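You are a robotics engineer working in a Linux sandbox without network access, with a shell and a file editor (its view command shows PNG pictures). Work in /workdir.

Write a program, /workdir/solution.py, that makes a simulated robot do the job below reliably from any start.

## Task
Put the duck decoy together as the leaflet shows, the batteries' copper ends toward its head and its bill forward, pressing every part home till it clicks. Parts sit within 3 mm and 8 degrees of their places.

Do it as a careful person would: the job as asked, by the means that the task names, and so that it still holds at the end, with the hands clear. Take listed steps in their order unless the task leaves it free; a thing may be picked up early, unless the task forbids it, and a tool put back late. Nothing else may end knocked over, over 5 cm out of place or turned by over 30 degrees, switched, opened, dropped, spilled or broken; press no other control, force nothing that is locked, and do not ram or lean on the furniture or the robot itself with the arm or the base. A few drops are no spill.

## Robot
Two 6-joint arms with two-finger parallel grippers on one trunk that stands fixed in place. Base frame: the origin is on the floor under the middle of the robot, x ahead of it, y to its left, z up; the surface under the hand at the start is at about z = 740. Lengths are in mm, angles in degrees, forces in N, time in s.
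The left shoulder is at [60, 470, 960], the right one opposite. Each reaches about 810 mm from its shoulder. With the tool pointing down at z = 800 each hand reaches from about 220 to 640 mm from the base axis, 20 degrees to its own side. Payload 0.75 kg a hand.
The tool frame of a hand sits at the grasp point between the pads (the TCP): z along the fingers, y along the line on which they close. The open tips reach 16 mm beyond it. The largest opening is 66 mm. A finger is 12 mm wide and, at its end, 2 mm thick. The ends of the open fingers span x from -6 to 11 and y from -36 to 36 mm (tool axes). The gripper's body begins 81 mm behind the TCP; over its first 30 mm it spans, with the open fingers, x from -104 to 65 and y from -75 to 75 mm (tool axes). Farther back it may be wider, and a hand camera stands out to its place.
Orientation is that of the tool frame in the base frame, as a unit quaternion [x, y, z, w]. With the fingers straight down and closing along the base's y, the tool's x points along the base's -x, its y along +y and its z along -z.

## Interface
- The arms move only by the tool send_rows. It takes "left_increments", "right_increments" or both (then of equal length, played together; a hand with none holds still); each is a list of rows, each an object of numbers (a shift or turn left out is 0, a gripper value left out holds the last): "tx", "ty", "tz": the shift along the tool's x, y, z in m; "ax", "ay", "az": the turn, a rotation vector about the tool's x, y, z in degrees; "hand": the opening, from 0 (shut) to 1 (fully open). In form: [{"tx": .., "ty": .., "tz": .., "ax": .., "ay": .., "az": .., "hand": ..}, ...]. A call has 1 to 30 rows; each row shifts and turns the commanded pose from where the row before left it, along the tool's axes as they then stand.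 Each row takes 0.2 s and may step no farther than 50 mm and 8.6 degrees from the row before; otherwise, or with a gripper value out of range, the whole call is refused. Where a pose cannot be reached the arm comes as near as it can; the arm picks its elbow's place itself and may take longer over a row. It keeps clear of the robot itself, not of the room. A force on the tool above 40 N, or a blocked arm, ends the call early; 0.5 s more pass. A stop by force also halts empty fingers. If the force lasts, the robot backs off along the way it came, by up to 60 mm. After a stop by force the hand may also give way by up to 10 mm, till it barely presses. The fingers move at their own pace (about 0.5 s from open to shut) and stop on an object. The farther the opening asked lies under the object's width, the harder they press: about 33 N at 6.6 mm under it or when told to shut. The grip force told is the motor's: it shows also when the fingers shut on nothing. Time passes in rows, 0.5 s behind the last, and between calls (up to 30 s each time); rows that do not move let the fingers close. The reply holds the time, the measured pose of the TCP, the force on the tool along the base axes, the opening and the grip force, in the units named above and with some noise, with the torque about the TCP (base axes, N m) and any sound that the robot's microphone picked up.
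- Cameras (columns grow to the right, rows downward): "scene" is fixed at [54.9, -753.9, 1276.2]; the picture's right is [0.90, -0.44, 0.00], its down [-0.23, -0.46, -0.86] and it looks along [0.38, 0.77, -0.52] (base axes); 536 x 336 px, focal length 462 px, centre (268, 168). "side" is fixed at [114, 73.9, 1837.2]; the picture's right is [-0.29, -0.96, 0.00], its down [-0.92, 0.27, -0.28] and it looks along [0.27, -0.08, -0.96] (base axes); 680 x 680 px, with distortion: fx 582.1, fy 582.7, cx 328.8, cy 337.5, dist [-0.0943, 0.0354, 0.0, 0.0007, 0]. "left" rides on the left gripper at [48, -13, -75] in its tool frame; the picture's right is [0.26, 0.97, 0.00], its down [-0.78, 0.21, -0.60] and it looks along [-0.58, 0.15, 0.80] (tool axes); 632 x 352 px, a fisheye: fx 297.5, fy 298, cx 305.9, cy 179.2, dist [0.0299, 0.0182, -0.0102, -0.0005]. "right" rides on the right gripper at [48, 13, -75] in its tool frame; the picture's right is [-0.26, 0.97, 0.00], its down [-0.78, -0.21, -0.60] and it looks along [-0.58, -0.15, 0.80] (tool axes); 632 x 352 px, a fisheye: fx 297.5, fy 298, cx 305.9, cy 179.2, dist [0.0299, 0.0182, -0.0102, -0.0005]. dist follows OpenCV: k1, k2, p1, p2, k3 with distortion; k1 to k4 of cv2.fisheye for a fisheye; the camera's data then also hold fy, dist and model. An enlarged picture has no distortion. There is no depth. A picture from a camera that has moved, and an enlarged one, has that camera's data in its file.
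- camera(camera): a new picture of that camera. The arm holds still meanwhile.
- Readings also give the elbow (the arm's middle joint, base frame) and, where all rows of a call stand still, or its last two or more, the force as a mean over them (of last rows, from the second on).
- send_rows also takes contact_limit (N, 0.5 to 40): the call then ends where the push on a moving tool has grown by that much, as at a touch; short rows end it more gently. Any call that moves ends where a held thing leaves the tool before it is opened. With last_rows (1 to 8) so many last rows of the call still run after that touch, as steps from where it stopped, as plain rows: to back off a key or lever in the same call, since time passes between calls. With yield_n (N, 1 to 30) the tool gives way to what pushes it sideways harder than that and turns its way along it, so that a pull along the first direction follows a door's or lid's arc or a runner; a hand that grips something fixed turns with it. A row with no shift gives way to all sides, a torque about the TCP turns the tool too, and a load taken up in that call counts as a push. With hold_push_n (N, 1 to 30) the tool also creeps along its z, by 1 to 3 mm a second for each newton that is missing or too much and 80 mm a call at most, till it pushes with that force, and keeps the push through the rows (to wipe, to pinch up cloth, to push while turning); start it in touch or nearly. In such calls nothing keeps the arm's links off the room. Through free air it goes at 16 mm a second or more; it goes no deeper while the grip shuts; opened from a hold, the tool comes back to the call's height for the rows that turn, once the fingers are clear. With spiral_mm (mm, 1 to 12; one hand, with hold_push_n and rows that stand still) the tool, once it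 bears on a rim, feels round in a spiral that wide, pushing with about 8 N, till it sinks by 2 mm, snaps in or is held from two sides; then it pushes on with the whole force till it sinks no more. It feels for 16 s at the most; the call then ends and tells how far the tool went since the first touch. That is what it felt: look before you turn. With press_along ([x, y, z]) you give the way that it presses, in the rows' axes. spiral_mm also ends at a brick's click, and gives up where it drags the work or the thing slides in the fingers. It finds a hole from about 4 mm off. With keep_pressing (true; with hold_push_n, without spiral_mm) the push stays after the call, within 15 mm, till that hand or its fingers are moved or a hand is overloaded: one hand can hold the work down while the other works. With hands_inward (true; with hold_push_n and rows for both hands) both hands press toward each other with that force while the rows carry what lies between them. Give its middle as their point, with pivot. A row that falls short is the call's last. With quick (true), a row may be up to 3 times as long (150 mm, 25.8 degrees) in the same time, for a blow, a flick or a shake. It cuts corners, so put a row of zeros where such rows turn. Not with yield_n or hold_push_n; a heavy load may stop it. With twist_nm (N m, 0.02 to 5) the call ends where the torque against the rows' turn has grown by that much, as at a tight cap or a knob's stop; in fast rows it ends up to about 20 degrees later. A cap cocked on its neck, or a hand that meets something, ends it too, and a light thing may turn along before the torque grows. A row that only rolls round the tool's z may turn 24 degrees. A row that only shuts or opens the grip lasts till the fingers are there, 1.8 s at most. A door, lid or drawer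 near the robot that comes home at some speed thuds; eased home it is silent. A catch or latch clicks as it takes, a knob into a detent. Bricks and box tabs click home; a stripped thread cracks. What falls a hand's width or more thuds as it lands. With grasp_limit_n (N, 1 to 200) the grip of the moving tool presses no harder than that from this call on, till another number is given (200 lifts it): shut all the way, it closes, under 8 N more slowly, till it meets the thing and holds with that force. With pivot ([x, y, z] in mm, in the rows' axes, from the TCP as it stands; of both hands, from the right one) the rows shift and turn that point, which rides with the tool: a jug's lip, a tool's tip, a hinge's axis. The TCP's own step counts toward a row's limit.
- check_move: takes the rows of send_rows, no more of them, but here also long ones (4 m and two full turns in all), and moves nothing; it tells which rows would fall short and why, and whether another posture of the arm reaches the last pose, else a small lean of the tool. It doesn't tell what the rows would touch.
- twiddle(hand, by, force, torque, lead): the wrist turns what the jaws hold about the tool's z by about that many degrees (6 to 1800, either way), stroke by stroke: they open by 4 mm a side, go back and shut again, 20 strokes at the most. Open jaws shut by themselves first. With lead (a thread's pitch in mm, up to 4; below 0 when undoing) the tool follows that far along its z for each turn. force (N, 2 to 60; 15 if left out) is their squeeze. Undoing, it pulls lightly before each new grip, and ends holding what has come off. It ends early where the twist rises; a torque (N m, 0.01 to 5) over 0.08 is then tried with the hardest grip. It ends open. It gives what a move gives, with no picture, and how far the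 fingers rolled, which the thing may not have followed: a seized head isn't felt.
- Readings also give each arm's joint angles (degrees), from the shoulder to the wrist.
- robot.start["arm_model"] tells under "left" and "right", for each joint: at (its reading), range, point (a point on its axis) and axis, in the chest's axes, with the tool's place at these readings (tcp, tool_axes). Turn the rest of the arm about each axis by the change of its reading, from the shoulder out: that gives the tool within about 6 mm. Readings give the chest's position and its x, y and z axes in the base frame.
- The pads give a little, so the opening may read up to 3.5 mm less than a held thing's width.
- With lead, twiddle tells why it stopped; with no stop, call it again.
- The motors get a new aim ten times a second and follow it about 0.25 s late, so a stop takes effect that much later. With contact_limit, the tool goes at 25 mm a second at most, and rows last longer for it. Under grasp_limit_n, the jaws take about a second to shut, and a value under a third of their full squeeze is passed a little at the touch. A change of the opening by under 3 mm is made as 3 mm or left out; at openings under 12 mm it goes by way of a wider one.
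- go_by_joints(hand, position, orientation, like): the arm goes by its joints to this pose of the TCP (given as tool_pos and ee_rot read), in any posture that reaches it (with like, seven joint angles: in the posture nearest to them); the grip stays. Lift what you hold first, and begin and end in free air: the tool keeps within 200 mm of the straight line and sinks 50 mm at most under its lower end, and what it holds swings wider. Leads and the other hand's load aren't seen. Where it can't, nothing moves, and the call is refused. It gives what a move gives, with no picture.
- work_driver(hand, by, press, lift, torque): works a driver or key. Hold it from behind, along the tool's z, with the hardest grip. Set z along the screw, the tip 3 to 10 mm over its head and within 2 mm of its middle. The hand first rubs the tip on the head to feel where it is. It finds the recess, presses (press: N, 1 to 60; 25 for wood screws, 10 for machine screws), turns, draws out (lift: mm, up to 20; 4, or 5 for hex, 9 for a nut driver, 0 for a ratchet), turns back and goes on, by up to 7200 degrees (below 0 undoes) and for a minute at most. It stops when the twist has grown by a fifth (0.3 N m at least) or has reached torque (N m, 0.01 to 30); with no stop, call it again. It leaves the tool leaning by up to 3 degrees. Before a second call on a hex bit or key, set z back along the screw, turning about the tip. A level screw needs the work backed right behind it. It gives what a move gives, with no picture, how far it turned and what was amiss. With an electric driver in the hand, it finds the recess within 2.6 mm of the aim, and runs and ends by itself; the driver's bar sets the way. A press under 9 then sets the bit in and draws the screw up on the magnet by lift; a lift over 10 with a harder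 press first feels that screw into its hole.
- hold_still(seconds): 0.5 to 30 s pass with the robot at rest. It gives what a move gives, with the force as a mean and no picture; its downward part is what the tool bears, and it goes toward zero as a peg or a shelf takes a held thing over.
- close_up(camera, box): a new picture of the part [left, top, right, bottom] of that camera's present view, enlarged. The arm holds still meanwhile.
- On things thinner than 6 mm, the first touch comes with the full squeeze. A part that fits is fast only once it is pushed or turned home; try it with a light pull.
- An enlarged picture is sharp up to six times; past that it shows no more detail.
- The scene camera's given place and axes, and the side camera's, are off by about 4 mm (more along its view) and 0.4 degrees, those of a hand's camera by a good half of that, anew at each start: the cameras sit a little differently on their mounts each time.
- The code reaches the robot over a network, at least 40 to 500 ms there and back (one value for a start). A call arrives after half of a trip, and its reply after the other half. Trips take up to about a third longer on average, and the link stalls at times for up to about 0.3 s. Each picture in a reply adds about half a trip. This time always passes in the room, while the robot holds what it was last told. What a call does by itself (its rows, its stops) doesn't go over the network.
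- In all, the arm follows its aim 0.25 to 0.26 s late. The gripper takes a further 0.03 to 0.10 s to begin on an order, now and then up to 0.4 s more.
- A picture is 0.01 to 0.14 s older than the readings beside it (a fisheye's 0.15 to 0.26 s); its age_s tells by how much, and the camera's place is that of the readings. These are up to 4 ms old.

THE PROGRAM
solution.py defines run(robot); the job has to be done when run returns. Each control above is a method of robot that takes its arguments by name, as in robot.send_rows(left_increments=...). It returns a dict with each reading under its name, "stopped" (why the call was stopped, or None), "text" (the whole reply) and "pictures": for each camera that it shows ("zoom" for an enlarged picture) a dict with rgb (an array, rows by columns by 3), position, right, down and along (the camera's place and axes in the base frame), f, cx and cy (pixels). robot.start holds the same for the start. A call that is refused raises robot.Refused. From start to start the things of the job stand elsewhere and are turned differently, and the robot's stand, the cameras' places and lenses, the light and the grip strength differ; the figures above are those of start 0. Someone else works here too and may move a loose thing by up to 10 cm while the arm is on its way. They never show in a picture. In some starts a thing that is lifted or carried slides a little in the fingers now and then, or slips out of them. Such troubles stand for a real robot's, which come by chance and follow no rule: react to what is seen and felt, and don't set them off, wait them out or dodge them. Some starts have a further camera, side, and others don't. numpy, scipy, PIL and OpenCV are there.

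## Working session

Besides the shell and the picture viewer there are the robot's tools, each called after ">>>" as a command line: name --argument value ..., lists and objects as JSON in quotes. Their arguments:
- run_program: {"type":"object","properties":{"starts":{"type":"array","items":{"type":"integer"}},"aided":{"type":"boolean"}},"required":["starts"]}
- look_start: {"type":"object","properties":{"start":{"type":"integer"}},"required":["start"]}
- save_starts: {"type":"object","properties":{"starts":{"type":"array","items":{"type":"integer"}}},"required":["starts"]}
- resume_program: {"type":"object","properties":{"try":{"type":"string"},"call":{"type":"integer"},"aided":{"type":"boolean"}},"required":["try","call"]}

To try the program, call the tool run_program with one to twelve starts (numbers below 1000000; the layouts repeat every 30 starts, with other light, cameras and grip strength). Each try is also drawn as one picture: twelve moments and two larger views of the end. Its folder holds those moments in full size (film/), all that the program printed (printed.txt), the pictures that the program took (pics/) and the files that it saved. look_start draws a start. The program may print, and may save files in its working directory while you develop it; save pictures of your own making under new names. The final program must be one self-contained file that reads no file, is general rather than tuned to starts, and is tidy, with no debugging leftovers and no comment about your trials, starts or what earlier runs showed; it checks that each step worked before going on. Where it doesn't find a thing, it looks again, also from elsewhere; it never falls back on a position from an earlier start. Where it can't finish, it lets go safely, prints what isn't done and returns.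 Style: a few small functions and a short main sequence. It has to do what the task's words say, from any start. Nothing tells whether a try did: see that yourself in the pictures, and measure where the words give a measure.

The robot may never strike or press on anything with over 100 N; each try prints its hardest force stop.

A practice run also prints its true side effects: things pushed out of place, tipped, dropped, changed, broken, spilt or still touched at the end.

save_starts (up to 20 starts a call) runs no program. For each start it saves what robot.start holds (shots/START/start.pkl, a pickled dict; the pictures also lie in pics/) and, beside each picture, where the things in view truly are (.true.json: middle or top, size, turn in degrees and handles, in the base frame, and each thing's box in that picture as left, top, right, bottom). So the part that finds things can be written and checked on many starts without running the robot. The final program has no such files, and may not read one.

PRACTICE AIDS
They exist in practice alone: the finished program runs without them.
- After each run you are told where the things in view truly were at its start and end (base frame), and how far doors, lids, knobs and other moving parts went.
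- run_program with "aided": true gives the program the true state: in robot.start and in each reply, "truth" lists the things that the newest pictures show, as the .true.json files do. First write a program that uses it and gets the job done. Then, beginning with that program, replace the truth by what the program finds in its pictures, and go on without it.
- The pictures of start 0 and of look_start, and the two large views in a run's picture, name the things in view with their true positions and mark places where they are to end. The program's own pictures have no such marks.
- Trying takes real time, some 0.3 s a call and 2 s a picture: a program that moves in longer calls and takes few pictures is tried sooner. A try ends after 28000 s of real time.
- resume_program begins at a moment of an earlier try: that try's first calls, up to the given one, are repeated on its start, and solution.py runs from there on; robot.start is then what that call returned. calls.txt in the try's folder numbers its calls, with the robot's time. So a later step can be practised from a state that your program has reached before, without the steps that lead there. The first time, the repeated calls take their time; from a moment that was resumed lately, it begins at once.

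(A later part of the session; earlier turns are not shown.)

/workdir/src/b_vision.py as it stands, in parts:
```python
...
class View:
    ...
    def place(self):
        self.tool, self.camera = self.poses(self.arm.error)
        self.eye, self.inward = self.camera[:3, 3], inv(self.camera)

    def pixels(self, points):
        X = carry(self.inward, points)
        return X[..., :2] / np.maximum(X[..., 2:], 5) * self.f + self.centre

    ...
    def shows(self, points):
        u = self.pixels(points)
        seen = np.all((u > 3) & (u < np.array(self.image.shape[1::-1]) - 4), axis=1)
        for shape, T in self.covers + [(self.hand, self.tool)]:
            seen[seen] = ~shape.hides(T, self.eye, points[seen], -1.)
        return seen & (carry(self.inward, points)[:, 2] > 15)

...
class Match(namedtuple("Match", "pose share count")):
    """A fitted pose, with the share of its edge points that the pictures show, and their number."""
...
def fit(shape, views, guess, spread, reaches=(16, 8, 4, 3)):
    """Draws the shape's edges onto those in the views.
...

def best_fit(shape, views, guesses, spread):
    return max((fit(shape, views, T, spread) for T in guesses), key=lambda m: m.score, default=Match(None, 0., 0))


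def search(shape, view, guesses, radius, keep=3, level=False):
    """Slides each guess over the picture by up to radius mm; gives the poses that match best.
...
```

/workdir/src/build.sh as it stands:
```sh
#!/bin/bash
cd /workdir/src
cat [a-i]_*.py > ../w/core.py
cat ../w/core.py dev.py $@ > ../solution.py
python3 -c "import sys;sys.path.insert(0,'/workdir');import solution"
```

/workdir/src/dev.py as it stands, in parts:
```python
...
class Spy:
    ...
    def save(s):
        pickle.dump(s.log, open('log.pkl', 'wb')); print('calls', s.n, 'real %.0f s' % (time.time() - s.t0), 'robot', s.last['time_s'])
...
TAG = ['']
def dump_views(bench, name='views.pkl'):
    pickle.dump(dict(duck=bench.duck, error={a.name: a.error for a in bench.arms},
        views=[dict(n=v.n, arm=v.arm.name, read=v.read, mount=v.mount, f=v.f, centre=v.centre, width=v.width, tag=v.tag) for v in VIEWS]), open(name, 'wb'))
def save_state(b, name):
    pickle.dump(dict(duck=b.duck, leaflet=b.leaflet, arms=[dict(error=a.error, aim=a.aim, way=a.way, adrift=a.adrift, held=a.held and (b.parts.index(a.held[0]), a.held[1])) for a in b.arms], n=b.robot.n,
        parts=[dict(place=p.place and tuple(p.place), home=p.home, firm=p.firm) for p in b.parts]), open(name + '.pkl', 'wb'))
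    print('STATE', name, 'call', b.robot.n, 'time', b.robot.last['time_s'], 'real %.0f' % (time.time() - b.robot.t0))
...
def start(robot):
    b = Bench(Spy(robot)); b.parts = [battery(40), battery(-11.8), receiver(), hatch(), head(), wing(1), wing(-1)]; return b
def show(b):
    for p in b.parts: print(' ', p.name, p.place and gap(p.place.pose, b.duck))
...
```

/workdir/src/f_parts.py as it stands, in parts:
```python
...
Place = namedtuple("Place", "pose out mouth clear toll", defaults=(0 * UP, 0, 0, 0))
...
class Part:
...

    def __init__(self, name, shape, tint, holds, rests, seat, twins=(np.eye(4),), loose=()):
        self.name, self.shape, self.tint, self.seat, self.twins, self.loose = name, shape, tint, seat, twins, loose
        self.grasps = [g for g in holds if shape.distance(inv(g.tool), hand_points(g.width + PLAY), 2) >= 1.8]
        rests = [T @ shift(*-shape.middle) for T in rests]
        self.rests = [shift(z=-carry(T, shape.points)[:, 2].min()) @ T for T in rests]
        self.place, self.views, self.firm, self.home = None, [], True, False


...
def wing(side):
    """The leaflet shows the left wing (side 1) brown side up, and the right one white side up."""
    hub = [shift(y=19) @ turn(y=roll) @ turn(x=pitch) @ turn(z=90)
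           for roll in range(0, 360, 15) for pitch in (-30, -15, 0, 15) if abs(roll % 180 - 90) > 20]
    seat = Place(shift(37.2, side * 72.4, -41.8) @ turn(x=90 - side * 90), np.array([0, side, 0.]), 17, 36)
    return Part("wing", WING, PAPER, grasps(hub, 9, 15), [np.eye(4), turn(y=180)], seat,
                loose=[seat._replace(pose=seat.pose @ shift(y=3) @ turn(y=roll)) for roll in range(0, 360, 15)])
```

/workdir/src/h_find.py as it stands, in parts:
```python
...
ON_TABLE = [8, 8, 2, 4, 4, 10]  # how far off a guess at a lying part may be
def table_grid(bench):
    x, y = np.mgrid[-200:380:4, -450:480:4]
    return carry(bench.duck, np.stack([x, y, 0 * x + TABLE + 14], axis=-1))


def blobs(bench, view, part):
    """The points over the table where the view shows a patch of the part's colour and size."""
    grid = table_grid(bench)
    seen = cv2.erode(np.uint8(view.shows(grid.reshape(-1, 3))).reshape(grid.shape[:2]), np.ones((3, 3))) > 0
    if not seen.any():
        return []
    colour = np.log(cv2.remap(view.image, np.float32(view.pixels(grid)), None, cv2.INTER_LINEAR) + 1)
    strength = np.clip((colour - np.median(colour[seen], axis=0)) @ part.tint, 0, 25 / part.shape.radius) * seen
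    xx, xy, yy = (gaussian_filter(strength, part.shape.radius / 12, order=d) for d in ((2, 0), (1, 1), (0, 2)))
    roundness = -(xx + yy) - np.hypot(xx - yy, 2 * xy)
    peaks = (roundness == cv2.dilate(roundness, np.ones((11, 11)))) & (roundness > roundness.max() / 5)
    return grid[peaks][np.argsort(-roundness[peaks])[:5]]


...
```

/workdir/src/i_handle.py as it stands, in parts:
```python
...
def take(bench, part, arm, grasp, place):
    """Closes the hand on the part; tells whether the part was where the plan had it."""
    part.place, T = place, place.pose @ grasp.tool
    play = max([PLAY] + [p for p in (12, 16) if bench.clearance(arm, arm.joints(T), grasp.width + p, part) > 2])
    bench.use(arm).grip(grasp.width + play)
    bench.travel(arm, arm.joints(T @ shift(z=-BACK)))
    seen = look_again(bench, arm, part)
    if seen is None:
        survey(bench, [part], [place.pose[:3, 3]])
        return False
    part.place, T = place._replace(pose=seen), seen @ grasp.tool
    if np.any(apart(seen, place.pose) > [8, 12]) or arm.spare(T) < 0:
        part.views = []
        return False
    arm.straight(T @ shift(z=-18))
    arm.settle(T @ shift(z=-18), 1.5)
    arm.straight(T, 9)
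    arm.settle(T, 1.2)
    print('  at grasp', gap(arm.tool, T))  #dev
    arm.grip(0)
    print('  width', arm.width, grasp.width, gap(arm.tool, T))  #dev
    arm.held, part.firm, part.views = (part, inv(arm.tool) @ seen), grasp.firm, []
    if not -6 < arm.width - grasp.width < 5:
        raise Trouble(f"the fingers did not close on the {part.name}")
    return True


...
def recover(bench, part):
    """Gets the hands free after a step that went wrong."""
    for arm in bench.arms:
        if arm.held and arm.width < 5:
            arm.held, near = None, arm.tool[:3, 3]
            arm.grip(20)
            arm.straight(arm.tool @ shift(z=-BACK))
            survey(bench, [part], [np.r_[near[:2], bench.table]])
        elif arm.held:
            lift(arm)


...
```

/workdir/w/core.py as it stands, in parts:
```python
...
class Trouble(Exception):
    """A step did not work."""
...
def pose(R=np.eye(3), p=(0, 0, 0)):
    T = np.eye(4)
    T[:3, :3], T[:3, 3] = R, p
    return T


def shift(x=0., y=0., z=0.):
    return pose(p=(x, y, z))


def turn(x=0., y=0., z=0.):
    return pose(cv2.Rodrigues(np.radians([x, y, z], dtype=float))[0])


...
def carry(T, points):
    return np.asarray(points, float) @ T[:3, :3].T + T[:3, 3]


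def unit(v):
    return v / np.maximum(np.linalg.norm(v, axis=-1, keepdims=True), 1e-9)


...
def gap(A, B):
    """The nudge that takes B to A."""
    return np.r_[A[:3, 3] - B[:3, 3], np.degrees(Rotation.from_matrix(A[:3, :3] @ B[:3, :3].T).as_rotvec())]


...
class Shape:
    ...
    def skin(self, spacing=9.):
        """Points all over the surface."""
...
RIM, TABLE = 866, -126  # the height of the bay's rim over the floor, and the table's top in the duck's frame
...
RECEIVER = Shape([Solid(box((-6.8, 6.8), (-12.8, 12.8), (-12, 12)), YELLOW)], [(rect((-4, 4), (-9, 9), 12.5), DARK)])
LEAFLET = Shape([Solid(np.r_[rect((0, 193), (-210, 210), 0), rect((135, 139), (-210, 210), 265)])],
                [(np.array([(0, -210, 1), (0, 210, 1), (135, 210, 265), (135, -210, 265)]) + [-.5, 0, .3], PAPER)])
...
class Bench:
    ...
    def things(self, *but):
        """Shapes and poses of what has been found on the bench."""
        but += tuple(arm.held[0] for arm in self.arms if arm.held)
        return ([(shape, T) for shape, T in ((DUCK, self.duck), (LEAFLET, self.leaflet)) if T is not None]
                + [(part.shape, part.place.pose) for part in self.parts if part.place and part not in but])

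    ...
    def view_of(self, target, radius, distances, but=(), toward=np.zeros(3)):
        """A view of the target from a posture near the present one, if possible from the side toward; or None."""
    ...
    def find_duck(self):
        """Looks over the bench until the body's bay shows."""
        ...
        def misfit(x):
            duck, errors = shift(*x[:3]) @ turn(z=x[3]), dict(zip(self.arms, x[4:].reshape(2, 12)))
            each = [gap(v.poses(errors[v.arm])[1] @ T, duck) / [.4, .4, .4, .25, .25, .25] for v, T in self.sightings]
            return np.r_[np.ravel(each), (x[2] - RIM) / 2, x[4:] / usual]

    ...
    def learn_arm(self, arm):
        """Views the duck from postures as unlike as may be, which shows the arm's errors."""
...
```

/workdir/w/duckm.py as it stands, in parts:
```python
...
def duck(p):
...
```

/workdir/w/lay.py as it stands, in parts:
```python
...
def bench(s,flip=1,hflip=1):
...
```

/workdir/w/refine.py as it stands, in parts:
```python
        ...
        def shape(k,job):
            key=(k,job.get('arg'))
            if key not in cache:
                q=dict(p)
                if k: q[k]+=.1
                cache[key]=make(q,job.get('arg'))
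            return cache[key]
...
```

View /workdir/w/a.png

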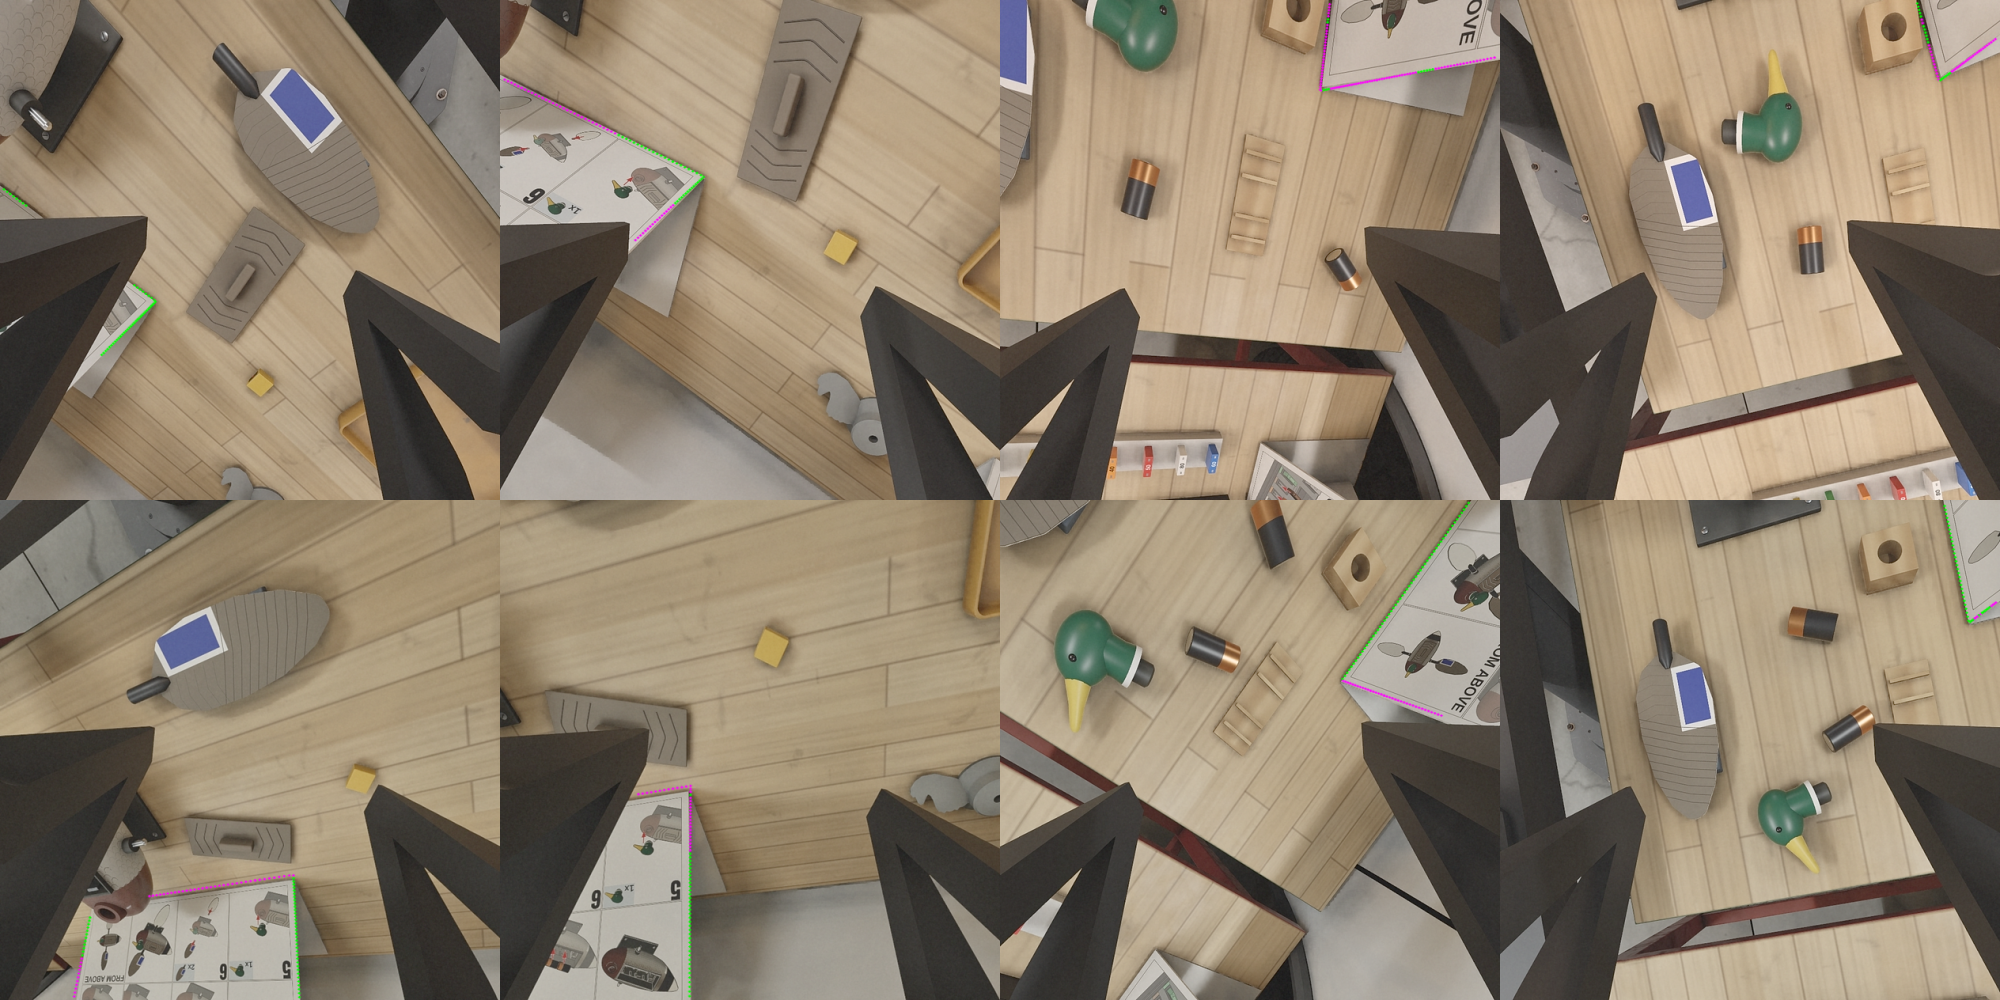

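```bash
cd /workdir/src; python3 - <<'E'
s=open('h_find.py').read()
a=s.index('def blobs(')
s=s[:a]+'''def seen_cells(view, grid):
    return cv2.erode(np.uint8(view.shows(grid.reshape(-1, 3))).reshape(grid.shape[:2]), np.ones((3, 3))) > 0


def blobs(bench, view, part):
    """The points over the table where the view shows a patch of the part's colour and size."""
    grid = table_grid(bench)
    seen = seen_cells(view, grid) & ((grid[..., 1] - bench.duck[1, 3]) * part.side >= 0)
    if not seen.any():
        return []
    colour = np.log(cv2.remap(view.image, np.float32(view.pixels(grid)), None, cv2.INTER_LINEAR) + 1)
    strength = np.clip((colour - np.median(colour[seen], axis=0)) @ part.tint, 0, 25 / part.shape.radius) * seen
    xx, xy, yy = (gaussian_filter(strength, part.shape.radius / 12, order=d) for d in ((2, 0), (1, 1), (0, 2)))
    roundness = -(xx + yy) - np.hypot(xx - yy, 2 * xy)
    peaks = (roundness == cv2.dilate(roundness, np.ones((11, 11)))) & (roundness > roundness.max() / 5)
    return grid[peaks][np.argsort(-roundness[peaks])[:5]]


def shown(view, shape, T):
    """The share of a shape that lies open to the view."""
    return 0. if T is None else view.shows(carry(T, shape.skin())).mean()


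def recognise(bench, part, views, point, radius):
    """The best match for the part lying within radius of a point; the first view leads."""
    guesses = [shift(*point[:2], bench.table) @ turn(z=yaw) @ rest for rest in part.rests for yaw in range(0, 360, 10)]
    return best_fit(part.shape, views, search(part.shape, views[0], guesses, radius, 8, level=True), ON_TABLE)


def inspect(bench, part, view, point):
    """Looks at what may be the part from near by, till it is plain how it lies; tells whether it is the part."""
    views, radius, toward = [view], part.shape.radius, np.zeros(3)
    match = recognise(bench, part, views, point, 10 + radius / 2)
    if match.share < .75 or shown(view, part.shape, match.pose) < .45:
        return False
    print('  blob', part.name, point - bench.duck[:3, 3], '%.2f' % match.share, match.count)  #dev
    for _ in range(4):
        if part.shape is RECEIVER:  # only its label tells which way round it is
            toward = match.pose[:3, 2]
            plain = len(views) > 1 and any(unit(v.eye - match.pose[:3, 3]) @ toward > .25 for v in views[:-1])
        else:
            plain = match.share > .8 and shown(views[0], part.shape, match.pose) > .8
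        point = carry(match.pose, part.shape.middle)
        near = None if plain else bench.view_of(point, radius + 40, (170 + radius, 230 + radius), [part], toward)
        if near is None:
            break
        views.insert(0, near)
        match = recognise(bench, part, views, point, 15)
        print('    near', gap(match.pose, bench.duck) if match.count else None, '%.2f' % match.share, match.count)  #dev
        if match.share < .65:
            return False
    part.place, part.views = Place(match.pose), views
    return True


def find_leaflet(bench):
    """Finds where the leaflet stands; till then the arms keep out of every place where it may stand."""
    guesses = [bench.duck @ shift(185, y, TABLE) @ turn(z=yaw) for y in (-70, 0, 70) for yaw in range(-12, 13, 3)]
    views = []
    for y in (200, -200) * 3:
        views += filter(None, [bench.view_of(carry(bench.duck, (140, y, TABLE)), 240, (350, 440))])
        found = [T for view in views for T in search(LEAFLET, view, guesses, 70, 2, level=True)]
        match = best_fit(LEAFLET, views, found, [10, 10, 1, .2, .3, 4], (20, 14, 10))
        print('  leaflet', match.count and gap(match.pose, bench.duck), '%.2f' % match.share, match.count)  #dev
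        if len(views) > 1 and match.share > .55 and match.count > 150:
            bench.leaflet = match.pose
            return


def survey(bench, parts, near=None):
    """Looks at what has been seen least of the table, first of all near a point, till these parts are found."""
    grid = table_grid(bench)

    def around(point, radius):
        return np.exp(-np.sum((grid - point)[..., :2] ** 2, axis=2) / radius ** 2)

    unseen = .05 + around(carry(bench.duck, (30, -270, 0)), 250) + around(carry(bench.duck, (30, 270, 0)), 250)
    unseen += 0 if near is None else 20 * around(near, 100)
    for part in parts:
        part.place = None
    for _ in range(20):
        target = grid.reshape(-1, 3)[gaussian_filter(unseen, 14, mode="constant").argmax()]
        unseen *= 1 - .6 * around(target, 90)
        view = bench.view_of(target, 240, (330, 440))
        print('  survey', (target - bench.duck[:3, 3])[:2], view and view.arm.name)  #dev
        if view:
            unseen *= 1 - .85 * cv2.erode(np.float32(seen_cells(view, grid)), np.ones((9, 9)))
            for part in sorted(parts, key=lambda p: -p.shape.radius):
                view.covers = bench.things()
                if part.place is None:
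                    any(inspect(bench, part, view, point) for point in blobs(bench, view, part))
        if all(part.place for part in parts):
            return
    raise Trouble("not in sight: " + ", ".join(part.name for part in parts if part.place is None))
'''
open('h_find.py','w').write(s)
s=open('b_vision.py').read()
s=s.replace('''def best_fit(shape, views, guesses, spread):
    return max((fit(shape, views, T, spread) for T in guesses), key=lambda m: m.score, default=Match(None, 0., 0))''','''def best_fit(shape, views, guesses, *how):
    return max((fit(shape, views, T, *how) for T in guesses), key=lambda m: m.score, default=Match(None, 0., 0))''')
open('b_vision.py','w').write(s)
s=open('f_parts.py').read()
s=s.replace("twins=(np.eye(4),), loose=()):","twins=(np.eye(4),), loose=(), side=0):")
s=s.replace("self.place, self.views, self.firm, self.home = None, [], True, False","self.side, self.place, self.views, self.firm, self.home = side, None, [], True, False")
s=s.replace("turn(y=roll)) for roll in range(0, 360, 15)])","turn(y=roll)) for roll in range(0, 360, 15)], side=side)")
open('f_parts.py','w').write(s)
s=open('i_handle.py').read()
s=s.replace("survey(bench, [part], [place.pose[:3, 3]])","survey(bench, [part], place.pose[:3, 3])").replace("survey(bench, [part], [np.r_[near[:2], bench.table]])","survey(bench, [part], near)")
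open('i_handle.py','w').write(s)
E
cat > x3.py <<'E'
def run(robot):
    b = start(robot)
    try:
        b.find_duck()
        for arm in b.arms: b.learn_arm(arm)
        print('duck', gap(b.duck, np.eye(4)), b.misfit.max(), b.arms[0].error, b.arms[1].error)
        save_state(b, 'cal')
        TAG[0] = 'wide'
        find_leaflet(b)
        survey(b, b.parts); show(b)
        save_state(b, 's0')
    finally:
        b.robot.save(); dump_views(b)
E
./build.sh x3.py
```

```text
(no output)
```

>>> run_program --starts '[2,5,9,12,13,14,20,21,22,24,28,8]'

```text
start 2: the program ran to its end; ended at 293 s after 78 calls; force stops 0; side effects: none; picture: runs/020_start2/film.png
truly, at the start (base frame, mm): decoy battery middle [396.0, -138.0, 753.0], turned 115.0 degrees; decoy battery middle [279.0, 31.0, 753.0], turned -111.0 degrees; remote receiver middle [398.0, 250.0, 747.0], turned 11.0 degrees; battery hatch middle [643.0, 450.0, 752.0], turned 13.0 degrees; duck head middle [566.0, -150.0, 765.0], turned -95.0 degrees; decoy wing middle [316.0, 340.0, 759.0], turned 0.0 degrees; decoy wing middle [316.0, -150.0, 759.0], turned 180.0 degrees
truly, at the end (base frame, mm): decoy battery middle [396.0, -138.0, 753.0], turned 115.0 degrees; decoy battery middle [279.0, 31.0, 753.0], turned -111.0 degrees; remote receiver middle [398.0, 250.0, 747.0], turned 11.0 degrees; battery hatch middle [643.0, 450.0, 752.0], turned 13.0 degrees; duck head middle [566.0, -150.0, 765.0], turned -95.0 degrees; decoy wing middle [316.0, 340.0, 759.0], turned 0.0 degrees; decoy wing middle [316.0, -150.0, 759.0], turned 180.0 degrees; scrap tray middle [423.0, 733.0, 755.0], turned -90.0 degrees; brown fuse middle [323.0, -515.0, 762.0], turned 0.0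 degrees; yellow fuse middle [363.0, -515.0, 762.0], turned 0.0 degrees; green fuse middle [403.0, -515.0, 762.0], turned 0.0 degrees; orange fuse middle [443.0, -515.0, 762.0], turned 0.0 degrees
  first right 0 0.95 252
  sight right 0.90 570
  sight right 0.89 567
  sight right 0.91 619
  sight right 0.88 587
  sight right 0.86 499
  sight right 0.79 504
  sight right 0.89 494
  sight left 0.91 481
  sight left 0.92 618
  sight left 0.91 578
  sight left 0.92 638
  sight left 0.88 496
  sight left 0.84 462
  sight left 0.86 436
duck [426.2  93.6 866.    0.    0.   -0.5] 2.3277907881737607 [-0.7  0.1 -0.8  1.3  1.  -1.7  1.8  2.4 -2.7  0.2 -0.1 -0. ] [-0.  -0.1  0.2  0.8 -1.9 -1.   1.2 -1.4  0.6  0.1 -0.2  0. ]
STATE cal call 41 time 117.2 real 112
  leaflet [ 203.6   14.8 -126.     0.1    0.    -1.1] 1.00 155
  leaflet [ 206.6   14.  -126.1    0.3    0.1    0.1] 0.85 272
  survey [ 30.4 261.7] left
  blob wing [-126.   223.2 -112. ] 0.98 181
  blob receiver [ -22.5  170.2 -112. ] 1.00 26
    near [ -23.7  154.8 -119.   121.6   10.6 -121. ] 0.95 147
    near [ -23.9  155.7 -119.1  121.5   10.7 -121.3] 0.70 300
  survey [  29.6 -262.3] right
  blob wing [ -86.  -217.2 -112. ] 0.92 167
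  blob head [ 138.  -215.3 -112. ] 0.90 83
  blob battery [ -18.2 -241.8 -112. ] 0.94 62
  survey [44.2 21.6] None
  survey [123.2 -91.1] left
  survey [-124.7  363.1] left
  survey [207.4 368.1] left
  blob hatch [ 259.2  351.7 -112. ] 0.98 328
  survey [-150.4 -268.6] right
  survey [253.4 147.7] None
  survey [-111.9   11. ] left
  survey [ 152.4 -395.4] right
  survey [ 258.8 -128.4] None
  survey [248.2  19.7] None
  survey [48.2 21.6] None
  survey [-133.5  271.2] left
  survey [261.6 179.6] None
  survey [-129.8 -192.8] right
  blob battery [-132.4  -44.8 -112. ] 0.97 40
  battery [ -27.5 -231.3 -114.1   -2.4   -0.1  114.8]
  battery [-142.6  -64.1 -113.7   -2.    -1.  -110.4]
  receiver [ -23.9  155.7 -119.1  121.5   10.7 -121.3]
  hatch [ 221.5  353.4 -122.7   -0.    -1.2   13.5]
  head [ 169.4 -223.7 -109.1   55.2  -72.3  -67.8]
  wing [-106.9  135.7 -110.3    1.4    0.9   -0.4]
  wing [-107.3 -131.5 -110.3   -1.    -0.4 -180. ]
STATE s0 call 78 time 292.8 real 386
calls 78 real 386 s robot 292.8

start 5: the program ran to its end; ended at 177 s after 61 calls; force stops 0; side effects: none; picture: runs/020_start5/film.png
truly, at the start (base frame, mm): decoy battery middle [366.0, -272.0, 753.0], turned 149.0 degrees; decoy battery middle [543.0, -347.0, 757.0], turned 135.0 degrees; remote receiver middle [440.0, 57.0, 747.0], turned 54.0 degrees; battery hatch middle [517.0, 312.0, 752.0], turned 8.0 degrees; duck head middle [383.0, -407.0, 759.0], turned 102.0 degrees; decoy wing middle [266.0, 190.0, 759.0], turned 0.0 degrees; decoy wing middle [266.0, -300.0, 759.0], turned 180.0 degrees; green fuse middle [353.0, -665.0, 762.0], turned 0.0 degrees; orange fuse middle [393.0, -665.0, 762.0], turned 0.0 degrees; yellow fuse middle [313.0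, -665.0, 762.0], turned 0.0 degrees; red fuse middle [433.0, -665.0, 762.0], turned 0.0 degrees; brown fuse middle [273.0, -665.0, 762.0], turned 0.0 degrees; white fuse middle [473.0, -665.0, 762.0], turned 0.0 degrees; duck decoy leaflet middle [671.0, -19.0, 873.0], turned -90.0 degrees
truly, at the end (base frame, mm): decoy battery middle [366.0, -272.0, 753.0], turned 149.0 degrees; decoy battery middle [543.0, -347.0, 757.0], turned 135.0 degrees; remote receiver middle [440.0, 57.0, 747.0], turned 54.0 degrees; battery hatch middle [517.0, 312.0, 752.0], turned 8.0 degrees; duck head middle [383.0, -407.0, 759.0], turned 102.0 degrees; decoy wing middle [266.0, 190.0, 759.0], turned 0.0 degrees; decoy wing middle [266.0, -300.0, 759.0], turned 180.0 degrees; scrap tray middle [373.0, 583.0, 755.0], turned -90.0 degrees
  first right 0 0.96 345
  sight right 0.91 561
  sight right 0.83 551
  sight right 0.96 652
  sight right 0.94 613
  sight right 0.90 605
  sight right 0.83 506
  sight right 0.95 531
  sight left 0.89 516
  sight left 0.91 582
  sight left 0.94 616
  sight left 0.87 623
  sight left 0.84 545
  sight left 0.86 537
  sight left 0.90 474
duck [376.9 -54.6 866.3   0.    0.    0.1] 1.6326512648137737 [ 0.4 -0.  -0.2 -0.7 -0.9  0.9  1.8 -0.4  1.1  0.1 -0.1  0. ] [-1.3 -0.4  0.5  2.9 -0.6  1.3  2.  -0.5  0.9  0.1 -0.2 -0. ]
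STATE cal call 42 time 116.2 real 105
  leaflet [ 202.6   37.7 -126.    -0.2    0.1   -0.3] 1.00 155
  leaflet [ 204.8   37.  -127.6    0.     0.5    0.3] 0.87 266
  survey [ 27.5 262.1] left
  blob wing [-128.4  217.7 -112. ] 0.98 208
  blob hatch [  83.3  362.2 -112. ] 1.00 262
  blob receiver [  55.7  134.1 -112. ] 0.86 37
    near [  66.2  111.4 -119.9   93.6   48.1  -96.2] 0.96 133
    near [  66.4  112.1 -119.3   93.7   48.2  -96.3] 0.84 280
    near [  66.3  112.1 -119.3   93.9   49.3  -96.5] 0.74 429
    near [  66.2  112.2 -119.3   93.8   49.5  -96.4] 0.74 578
  survey [  32.5 -261.9] right
  blob wing [ -83.6 -222.2 -112. ] 0.98 202
  blob head [  32.7 -373.9 -112. ] 0.89 117
  blob battery [   8.4 -226.  -112. ] 0.92 52
  blob battery [ 180.6 -309.6 -112. ] 0.98 42
  battery [  -5.  -216.8 -114.2   -0.9   -0.3  149. ]
  battery [ 174.7 -291.2 -113.5    7.7   -3.6  133.7]
  receiver [  66.2  112.2 -119.3   93.8   49.5  -96.4]
  hatch [ 141.9  367.3 -120.9    0.2    0.9 -171.5]
  head [  -6.4 -380.3 -109.3   62.1   76.3   79.7]
  wing [-109.2  134.9 -110.     1.2    0.8   -0.5]
  wing [-106.  -134.2 -112.9    1.2    4.5  179.5]
STATE s0 call 61 time 176.8 real 238
calls 61 real 238 s robot 176.8

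start 9: the program ran to its end; ended at 268 s after 81 calls; force stops 0; side effects: none; picture: runs/020_start9/film.png
truly, at the start (base frame, mm): decoy battery middle [466.0, -182.0, 753.0], turned -156.0 degrees; decoy battery middle [676.0, -298.0, 753.0], turned -57.0 degrees; remote receiver middle [647.0, 351.0, 747.0], turned 177.0 degrees; battery hatch middle [510.0, 268.0, 752.0], turned 4.0 degrees; duck head middle [456.0, -46.0, 759.0], turned -36.0 degrees; decoy wing middle [316.0, 340.0, 759.0], turned 0.0 degrees; decoy wing middle [316.0, -150.0, 759.0], turned -180.0 degrees
truly, at the end (base frame, mm): decoy battery middle [466.0, -182.0, 753.0], turned -156.0 degrees; decoy battery middle [676.0, -298.0, 753.0], turned -57.0 degrees; remote receiver middle [647.0, 351.0, 747.0], turned 177.0 degrees; battery hatch middle [510.0, 268.0, 752.0], turned 4.0 degrees; duck head middle [456.0, -46.0, 759.0], turned -36.0 degrees; decoy wing middle [316.0, 340.0, 759.0], turned 0.0 degrees; decoy wing middle [316.0, -150.0, 759.0], turned -180.0 degrees; chipped propeller middle [688.0, 665.0, 757.0], turned -90.0 degrees; duck decoy leaflet middle [727.0, 95.0, 873.0], turned -90.0 degrees; brown fuse middle [323.0, -515.0, 762.0], turned 0.0 degrees; yellow fuse middle [363.0, -515.0, 762.0], turned 0.0 degrees; green fuse middle [403.0, -515.0, 762.0], turned 0.0 degrees; orange fuse middle [443.0, -515.0, 762.0], turned 0.0 degrees; red fuse middle [483.0, -515.0, 762.0], turned 0.0 degrees; scrap tray middle [423.0, 733.0, 755.0], turned -90.0 degrees; white fuse middle [523.0, -515.0, 762.0], turned 0.0 degrees
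  first right 0 0.93 263
  sight right 0.90 552
  sight right 0.93 629
  sight right 0.91 595
  sight right 0.84 507
  sight right 0.91 579
  sight right 0.79 535
  sight right 0.85 493
  sight left 0.88 529
  sight left 0.89 514
  sight left 0.96 656
  sight left 0.92 654
  sight left 0.83 521
  sight left 0.89 535
  sight left 0.90 540
duck [421.8 101.6 866.7   0.    0.    0.9] 3.8537045933384206 [ 1.4  0.1 -0.4 -1.1 -2.1 -1.9 -3.2  0.9  2.8 -0.  -0.1 -0. ] [-0.4 -0.1  0.1 -0.9  1.5  3.8 -1.6 -1.1  2.2  0.4 -0.1 -0. ]
STATE cal call 38 time 114.7 real 106
  leaflet [ 209.8   36.3 -126.     0.    -0.     0. ] 0.61 142
  leaflet [ 209.5   36.4 -125.9   -0.    -0.    -0. ] 0.61 250
  survey [ 23.9 262.4] left
  blob wing [-119.4  216.2 -112. ] 0.96 162
  blob hatch [ 117.1  187.9 -112. ] 1.00 278
  blob receiver [ 203.8  269.2 -112. ] 1.00 16
    near [ 220.7  258.7 -117.1 -114.9   -1.   133.3] 0.82 147
    near [ 221.6  258.6 -119.5    1.3   91.1   -2.1] 0.79 217
    near [ 221.6  258.6 -119.3    1.3   91.8   -1.9] 0.65 321
  survey [  36.1 -261.5] right
  blob wing [ -84.6 -219.4 -112. ] 0.93 191
  blob head [   9.9 -121.9 -112. ] 0.85 106
  blob battery [  64.2 -265.  -112. ] 0.96 48
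  blob battery [ 246.  -378.2 -112. ] 0.88 49
  survey [87.1 59.4] left
  blob receiver [ 203.9  265.2 -112. ] 1.00 16
    near [ 221.4  258.9 -120.     1.2   89.7   -3.1] 1.00 72
    near [ 220.7  257.5 -118.7    0.9   88.    -2.2] 0.72 198
    near [ 221.2  257.4 -118.7    5.    91.6   -0.3] 0.59 277
  survey [-87.3 -47.4] left
  survey [ 218.6 -166.6] right
  survey [-152.   255.6] left
  blob receiver [ 203.7  273.2 -112. ] 0.85 26
    near [ 220.7  259.  -117.8    2.6   90.7   -1.3] 0.97 100
    near [ 221.5  257.4 -119.7    2.4   92.2   -2.7] 0.68 207
    near [ 221.6  257.1 -119.8    0.9   89.6   -3.1] 0.67 304
    near [ 221.5  257.3 -119.7    1.8   91.2   -2.6] 0.68 425
  battery [  48.4 -275.4 -114.2   -2.6   -1.1 -155.1]
  battery [ 259.9 -388.2 -113.5    1.2    2.3  -54.7]
  receiver [ 221.5  257.3 -119.7    1.8   91.2   -2.6]
  hatch [  85.6  174.9 -121.1    0.3    1.1 -175.7]
  head [  29.4 -106.  -109.3   84.4  -25.7  -29.3]
  wing [-108.9  133.2 -112.1    2.2    0.7   -0.6]
  wing [-105.4 -136.1 -109.9   -2.4   -2.7 -179.6]
STATE s0 call 81 time 267.9 real 329
calls 81 real 329 s robot 267.9

start 12: the program ran to its end; ended at 248 s after 72 calls; force stops 0; side effects: none; picture: runs/020_start12/film.png
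truly, at the start (base frame, mm): decoy battery middle [554.0, -208.0, 753.0], turned -10.0 degrees; decoy battery middle [381.0, 23.0, 753.0], turned 99.0 degrees; remote receiver middle [391.0, 135.0, 747.0], turned -61.0 degrees; battery hatch middle [604.0, 374.0, 752.0], turned 150.0 degrees; duck head middle [657.0, -252.0, 759.0], turned 25.0 degrees; decoy wing middle [416.0, 340.0, 759.0], turned 0.0 degrees; decoy wing middle [416.0, -150.0, 759.0], turned -180.0 degrees
truly, at the end (base frame, mm): decoy battery middle [554.0, -208.0, 753.0], turned -10.0 degrees; decoy battery middle [381.0, 23.0, 753.0], turned 99.0 degrees; remote receiver middle [391.0, 135.0, 747.0], turned -61.0 degrees; battery hatch middle [604.0, 374.0, 752.0], turned 150.0 degrees; duck head middle [657.0, -252.0, 759.0], turned 25.0 degrees; decoy wing middle [416.0, 340.0, 759.0], turned 0.0 degrees; decoy wing middle [416.0, -150.0, 759.0], turned -180.0 degrees; brown fuse middle [423.0, -515.0, 762.0], turned 0.0 degrees; yellow fuse middle [463.0, -515.0, 762.0], turned 0.0 degrees; green fuse middle [503.0, -515.0, 762.0], turned 0.0 degrees; duck decoy leaflet middle [827.0, 95.0, 873.0], turned -90.0 degrees; orange fuse middle [543.0, -515.0, 762.0], turned 0.0 degrees
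  first right 0 0.93 183
  sight right 0.89 519
  sight right 0.91 517
  sight right 0.93 521
  sight right 0.93 578
  sight right 0.90 473
  sight right 0.89 581
  sight right 0.91 565
  sight left 0.91 516
  sight left 0.90 615
  sight left 0.92 638
  sight left 0.86 538
  sight left 0.85 495
  sight left 0.88 411
  sight left 0.89 487
duck [522.   93.7 864.9   0.    0.   -0.2] 1.0930902154935145 [-0.3  0.1 -0.2  0.2  1.1  3.6 -0.4 -0.  -1.6 -0.1  0.2  0. ] [-0.3 -0.   0.1  1.4 -0.5 -5.1  1.5 -2.1 -2.2  0.1 -0.3  0. ]
STATE cal call 42 time 121.4 real 106
  leaflet [ 209.3   18.4 -125.9   -0.     0.    -0.1] 0.44 170
  leaflet [ 208.4  -20.9 -125.4    0.     0.    -0.2] 0.45 290
  leaflet [ 209.3    0.4 -126.9    0.2    0.7   -0.1] 0.94 437
  survey [ 28.8 261.9] left
  blob wing [-115.4  194.4 -112. ] 0.98 132
  blob hatch [  36.9  301.9 -112. ] 0.94 322
  survey [  31.2 -262.1] right
  blob wing [ -88.7 -221.7 -112. ] 0.99 164
  blob head [ 110.9 -358.3 -112. ] 0.94 68
    near [ 100.8 -337.  -108.9   87.8   18.9   19.8] 0.90 324
  blob battery [  15.1 -298.  -112. ] 1.00 55
  survey [96.1 41.7] left
  survey [117.2 401.6] left
  survey [ 170.9 -378.5] right
  survey [-84.   10.3] left
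  blob battery [-140.1  -37.6 -112. ] 0.96 28
    near [-141.6  -71.4 -113.5   -0.2   -3.5   99.1] 0.94 232
  blob receiver [-119.9   42.4 -112. ] 0.93 41
    near [-131.2   40.1 -118.5  -90.4   52.8   89.4] 0.96 195
  battery [  30.7 -303.8 -113.7    0.6    0.7   -9.9]
  battery [-141.6  -71.4 -113.5   -0.2   -3.5   99.1]
  receiver [-131.2   40.1 -118.5  -90.4   52.8   89.4]
  hatch [  80.9  279.  -120.     0.1   -1.6  149.7]
  head [ 100.8 -337.  -108.9   87.8   18.9   19.8]
  wing [-111.   135.1 -115.7    3.2    2.    -1.6]
  wing [-107.5 -134.3 -111.     0.6    3.5  179.8]
STATE s0 call 72 time 247.3 real 339
calls 72 real 339 s robot 247.3

start 13: the program ran to its end; ended at 180 s after 58 calls; force stops 0; side effects: none; picture: runs/020_start13/film.png
truly, at the start (base frame, mm): decoy battery middle [327.0, 24.0, 753.0], turned -70.0 degrees; decoy battery middle [446.0, -292.0, 753.0], turned -96.0 degrees; remote receiver middle [398.0, 261.0, 747.0], turned -145.0 degrees; battery hatch middle [588.0, 428.0, 752.0], turned 62.0 degrees; duck head middle [485.0, -88.0, 759.0], turned -39.0 degrees; decoy wing middle [316.0, 340.0, 759.0], turned 0.0 degrees; decoy wing middle [316.0, -150.0, 759.0], turned 180.0 degrees
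truly, at the end (base frame, mm): decoy battery middle [327.0, 24.0, 753.0], turned -70.0 degrees; decoy battery middle [446.0, -292.0, 753.0], turned -96.0 degrees; remote receiver middle [398.0, 261.0, 747.0], turned -145.0 degrees; battery hatch middle [588.0, 428.0, 752.0], turned 62.0 degrees; duck head middle [485.0, -88.0, 759.0], turned -39.0 degrees; decoy wing middle [316.0, 340.0, 759.0], turned 0.0 degrees; decoy wing middle [316.0, -150.0, 759.0], turned 180.0 degrees; duck decoy leaflet middle [715.0, 92.0, 873.0], turned -91.0 degrees; scrap tray middle [423.0, 733.0, 755.0], turned -90.0 degrees; orange fuse middle [443.0, -515.0, 762.0], turned 0.0 degrees; red fuse middle [483.0, -515.0, 762.0], turned 0.0 degrees; green fuse middle [403.0, -515.0, 762.0], turned 0.0 degrees; white fuse middle [523.0, -515.0, 762.0], turned 0.0 degrees; yellow fuse middle [363.0, -515.0, 762.0], turned 0.0 degrees; blue fuse middle [563.0, -515.0, 762.0], turned 0.0 degrees; brown fuse middle [323.0, -515.0, 762.0], turned 0.0 degrees
  first right 0 0.94 259
  sight right 0.91 556
  sight right 0.89 558
  sight right 0.90 613
  sight right 0.89 585
  sight right 0.85 514
  sight right 0.78 519
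  sight right 0.88 496
  sight left 0.89 491
  sight left 0.86 519
  sight left 0.92 633
  sight left 0.96 638
  sight left 0.90 534
  sight left 0.86 492
  sight left 0.92 488
duck [422.9  95.9 865.8   0.    0.   -0.1] 2.792398941802503 [-0.4 -0.1  0.1  1.4 -0.3 -1.  -0.7 -0.7  1.   0.1 -0.   0. ] [ 0.8  0.1  0.  -2.7 -0.1 -1.1 -1.   0.5  2.2  0.1  0.1  0. ]
STATE cal call 41 time 117.7 real 101
  leaflet [ 197.1  -24.1 -126.    -0.     0.    -0.6] 0.69 128
  leaflet [ 197.2  -16.5 -125.9    0.    -0.    -0.6] 0.57 291
  survey [ 28.3 262. ] left
  blob wing [-127.7  222.2 -112. ] 0.96 198
  blob hatch [ 176.5  377.8 -112. ] 0.99 269
  blob receiver [ -27.8  178.  -112. ] 1.00 19
    near [ -23.9  164.1 -112.8  -22.1   86.2   32.4] 0.75 179
    near [ -25.6  165.2 -119.3  -27.6   87.9   27.4] 0.80 314
  survey [  23.6 -266. ] right
  blob wing [ -88.3 -221.9 -112. ] 0.99 130
  blob head [  35.8 -170.  -112. ] 0.80 90
    near [  57.8 -148.7 -109.4   84.4  -29.1  -31.2] 0.83 347
  blob battery [  19.5 -370.  -112. ] 0.94 66
  blob battery [-104.1  -53.9 -112. ] 0.97 38
  battery [  22.8 -387.6 -114.8   -0.6   -0.4  -96.2]
  battery [ -96.2  -72.4 -113.7   -0.9   -1.8  -70.6]
  receiver [ -25.6  165.2 -119.3  -27.6   87.9   27.4]
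  hatch [ 163.9  332.5 -121.2    0.8    0.6   61.6]
  head [  57.8 -148.7 -109.4   84.4  -29.1  -31.2]
  wing [-108.5  134.5 -113.2    3.2    1.3   -0.7]
  wing [-108.7 -133.7 -113.9   -4.2   -3.4 -179.6]
STATE s0 call 58 time 179.3 real 237
calls 58 real 237 s robot 179.3

start 14: the program ran to its end; ended at 183 s after 55 calls; force stops 0; side effects: none; picture: runs/020_start14/film.png
truly, at the start (base frame, mm): decoy battery middle [529.0, -147.0, 756.0], turned -167.0 degrees; decoy battery middle [464.0, -83.0, 753.0], turned -101.0 degrees; remote receiver middle [567.0, 422.0, 747.0], turned 78.0 degrees; battery hatch middle [496.0, 254.0, 752.0], turned -137.0 degrees; duck head middle [451.0, -200.0, 759.0], turned -58.0 degrees; decoy wing middle [316.0, 340.0, 759.0], turned 0.0 degrees; decoy wing middle [316.0, -150.0, 759.0], turned 180.0 degrees; duck decoy leaflet middle [707.0, 153.0, 873.0], turned -88.0 degrees
truly, at the end (base frame, mm): decoy battery middle [529.0, -147.0, 756.0], turned -167.0 degrees; decoy battery middle [464.0, -83.0, 753.0], turned -101.0 degrees; remote receiver middle [567.0, 422.0, 747.0], turned 78.0 degrees; battery hatch middle [496.0, 254.0, 752.0], turned -137.0 degrees; duck head middle [451.0, -200.0, 759.0], turned -58.0 degrees; decoy wing middle [316.0, 340.0, 759.0], turned 0.0 degrees; decoy wing middle [316.0, -150.0, 759.0], turned 180.0 degrees; scrap tray middle [423.0, 733.0, 755.0], turned -90.0 degrees; green fuse middle [403.0, -515.0, 762.0], turned 0.0 degrees; orange fuse middle [443.0, -515.0, 762.0], turned 0.0 degrees; yellow fuse middle [363.0, -515.0, 762.0], turned 0.0 degrees; red fuse middle [483.0, -515.0, 762.0], turned 0.0 degrees; brown fuse middle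 [323.0, -515.0, 762.0], turned 0.0 degrees; white fuse middle [523.0, -515.0, 762.0], turned 0.0 degrees; blue fuse middle [563.0, -515.0, 762.0], turned 0.0 degrees
  first right 0 0.94 265
  sight right 0.91 531
  sight right 0.90 557
  sight right 0.90 510
  sight right 0.95 538
  sight right 0.84 545
  sight right 0.78 565
  sight right 0.86 482
  sight left 0.85 536
  sight left 0.88 593
  sight left 0.91 594
  sight left 0.89 593
  sight left 0.90 600
  sight left 0.86 507
  sight left 0.89 564
duck [422.8  94.6 866.    0.    0.    0. ] 1.470478657601575 [ 0.6 -0.2  0.2 -1.1 -0.8  1.8 -1.1 -0.6  0.7  0.  -0.1  0. ] [-0.6 -0.  -0.1  1.4  0.8 -1.9  2.6 -1.8 -2.1 -0.2 -0.1  0. ]
STATE cal call 40 time 126.5 real 107
  leaflet [ 189.8   56.2 -126.     0.     0.     2. ] 1.00 71
  leaflet [ 190.8   56.  -125.9    0.1    0.     2.4] 0.86 159
  survey [ 27.9 262. ] left
  blob wing [-124.1  217.9 -112. ] 0.92 180
  blob hatch [  75.9  174.  -112. ] 0.99 164
    near [  73.3  159.6 -120.6    0.6   -0.7   43.1] 0.98 777
  blob receiver [ 131.8  334.1 -112. ] 1.00 30
    near [ 143.   328.2 -118.4   78.7   63.7  -77.4] 0.97 185
  survey [  32.1 -262. ] right
  blob wing [ -87.9 -222.  -112. ] 0.95 171
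  blob head [   4.2 -282.  -112. ] 0.91 99
  blob battery [  44.1 -158.  -112. ] 0.98 54
  blob battery [ 124.1 -233.9 -112. ] 0.96 51
  battery [  42.4 -176.9 -113.9   -2.4   -0.  -101.3]
  battery [ 108.3 -240.8 -113.6    4.2    0.1 -166.5]
  receiver [ 143.   328.2 -118.4   78.7   63.7  -77.4]
  hatch [  73.3  159.6 -120.6    0.6   -0.7   43.1]
  head [  36.5 -261.5 -109.1   80.8  -44.5  -46. ]
  wing [-107.9  134.2 -112.4    2.7    0.7   -0.4]
  wing [-107.6 -133.3 -113.2   -4.2   -3.9 -179.5]
STATE s0 call 55 time 181.9 real 230
calls 55 real 230 s robot 181.9

start 20: the program ran to its end; ended at 199 s after 57 calls; force stops 0; side effects: none; picture: runs/020_start20/film.png
truly, at the start (base frame, mm): decoy battery middle [604.0, -201.0, 755.0], turned -170.0 degrees; decoy battery middle [418.0, -139.0, 753.0], turned -29.0 degrees; remote receiver middle [536.0, 409.0, 747.0], turned -88.0 degrees; battery hatch middle [473.0, 239.0, 752.0], turned -157.0 degrees; duck head middle [554.0, -308.0, 759.0], turned -163.0 degrees; decoy wing middle [316.0, 340.0, 759.0], turned 0.0 degrees; decoy wing middle [316.0, -150.0, 759.0], turned -180.0 degrees; brown fuse middle [323.0, -515.0, 762.0], turned 0.0 degrees
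truly, at the end (base frame, mm): decoy battery middle [604.0, -201.0, 755.0], turned -170.0 degrees; decoy battery middle [418.0, -139.0, 753.0], turned -29.0 degrees; remote receiver middle [536.0, 409.0, 747.0], turned -88.0 degrees; battery hatch middle [473.0, 239.0, 752.0], turned -157.0 degrees; duck head middle [554.0, -308.0, 759.0], turned -163.0 degrees; decoy wing middle [316.0, 340.0, 759.0], turned 0.0 degrees; decoy wing middle [316.0, -150.0, 759.0], turned -180.0 degrees; scrap tray middle [423.0, 733.0, 755.0], turned -90.0 degrees; red fuse middle [483.0, -515.0, 762.0], turned 0.0 degrees; white fuse middle [523.0, -515.0, 762.0], turned 0.0 degrees; orange fuse middle [443.0, -515.0, 762.0], turned 0.0 degrees; blue fuse middle [563.0, -515.0, 762.0], turned 0.0 degrees; green fuse middle [403.0, -515.0, 762.0], turned 0.0 degrees; yellow fuse middle [363.0, -515.0, 762.0], turned 0.0 degrees; brown fuse middle [323.0, -515.0, 762.0], turned 0.0 degrees
  first right 0 0.92 255
  sight right 0.92 555
  sight right 0.84 583
  sight right 0.91 598
  sight right 0.94 590
  sight right 0.84 510
  sight right 0.78 524
  sight right 0.90 496
  sight left 0.90 490
  sight left 0.94 615
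  sight left 0.94 643
  sight left 0.93 495
  sight left 0.95 566
  sight left 0.80 542
  sight left 0.91 415
duck [423.4  94.  866.5   0.    0.   -0.6] 2.056414043837719 [-1.2 -0.6  0.5  2.4  0.8  0.2 -0.9  2.1 -0.3  0.1  0.1 -0. ] [ 1.8  0.2 -0.4 -3.5 -1.1  3.4 -2.9 -2.3  0.9 -0.  -0.   0. ]
STATE cal call 42 time 129.7 real 115
  leaflet [ 209.3   16.8 -126.    -0.     0.     0. ] 0.51 161
  leaflet [ 210.3   -3.  -127.6    0.     0.4    0.3] 0.84 294
  survey [ 30.9 261.7] left
  blob wing [-125.5  223.4 -112. ] 0.93 189
  blob hatch [  61.6  141.3 -112. ] 0.99 218
  blob receiver [ 103.6  320.9 -112. ] 0.97 34
    near [ 118.   312.3 -119.4  -70.5   69.9   70.6] 0.95 192
  survey [  29.1 -262.3] right
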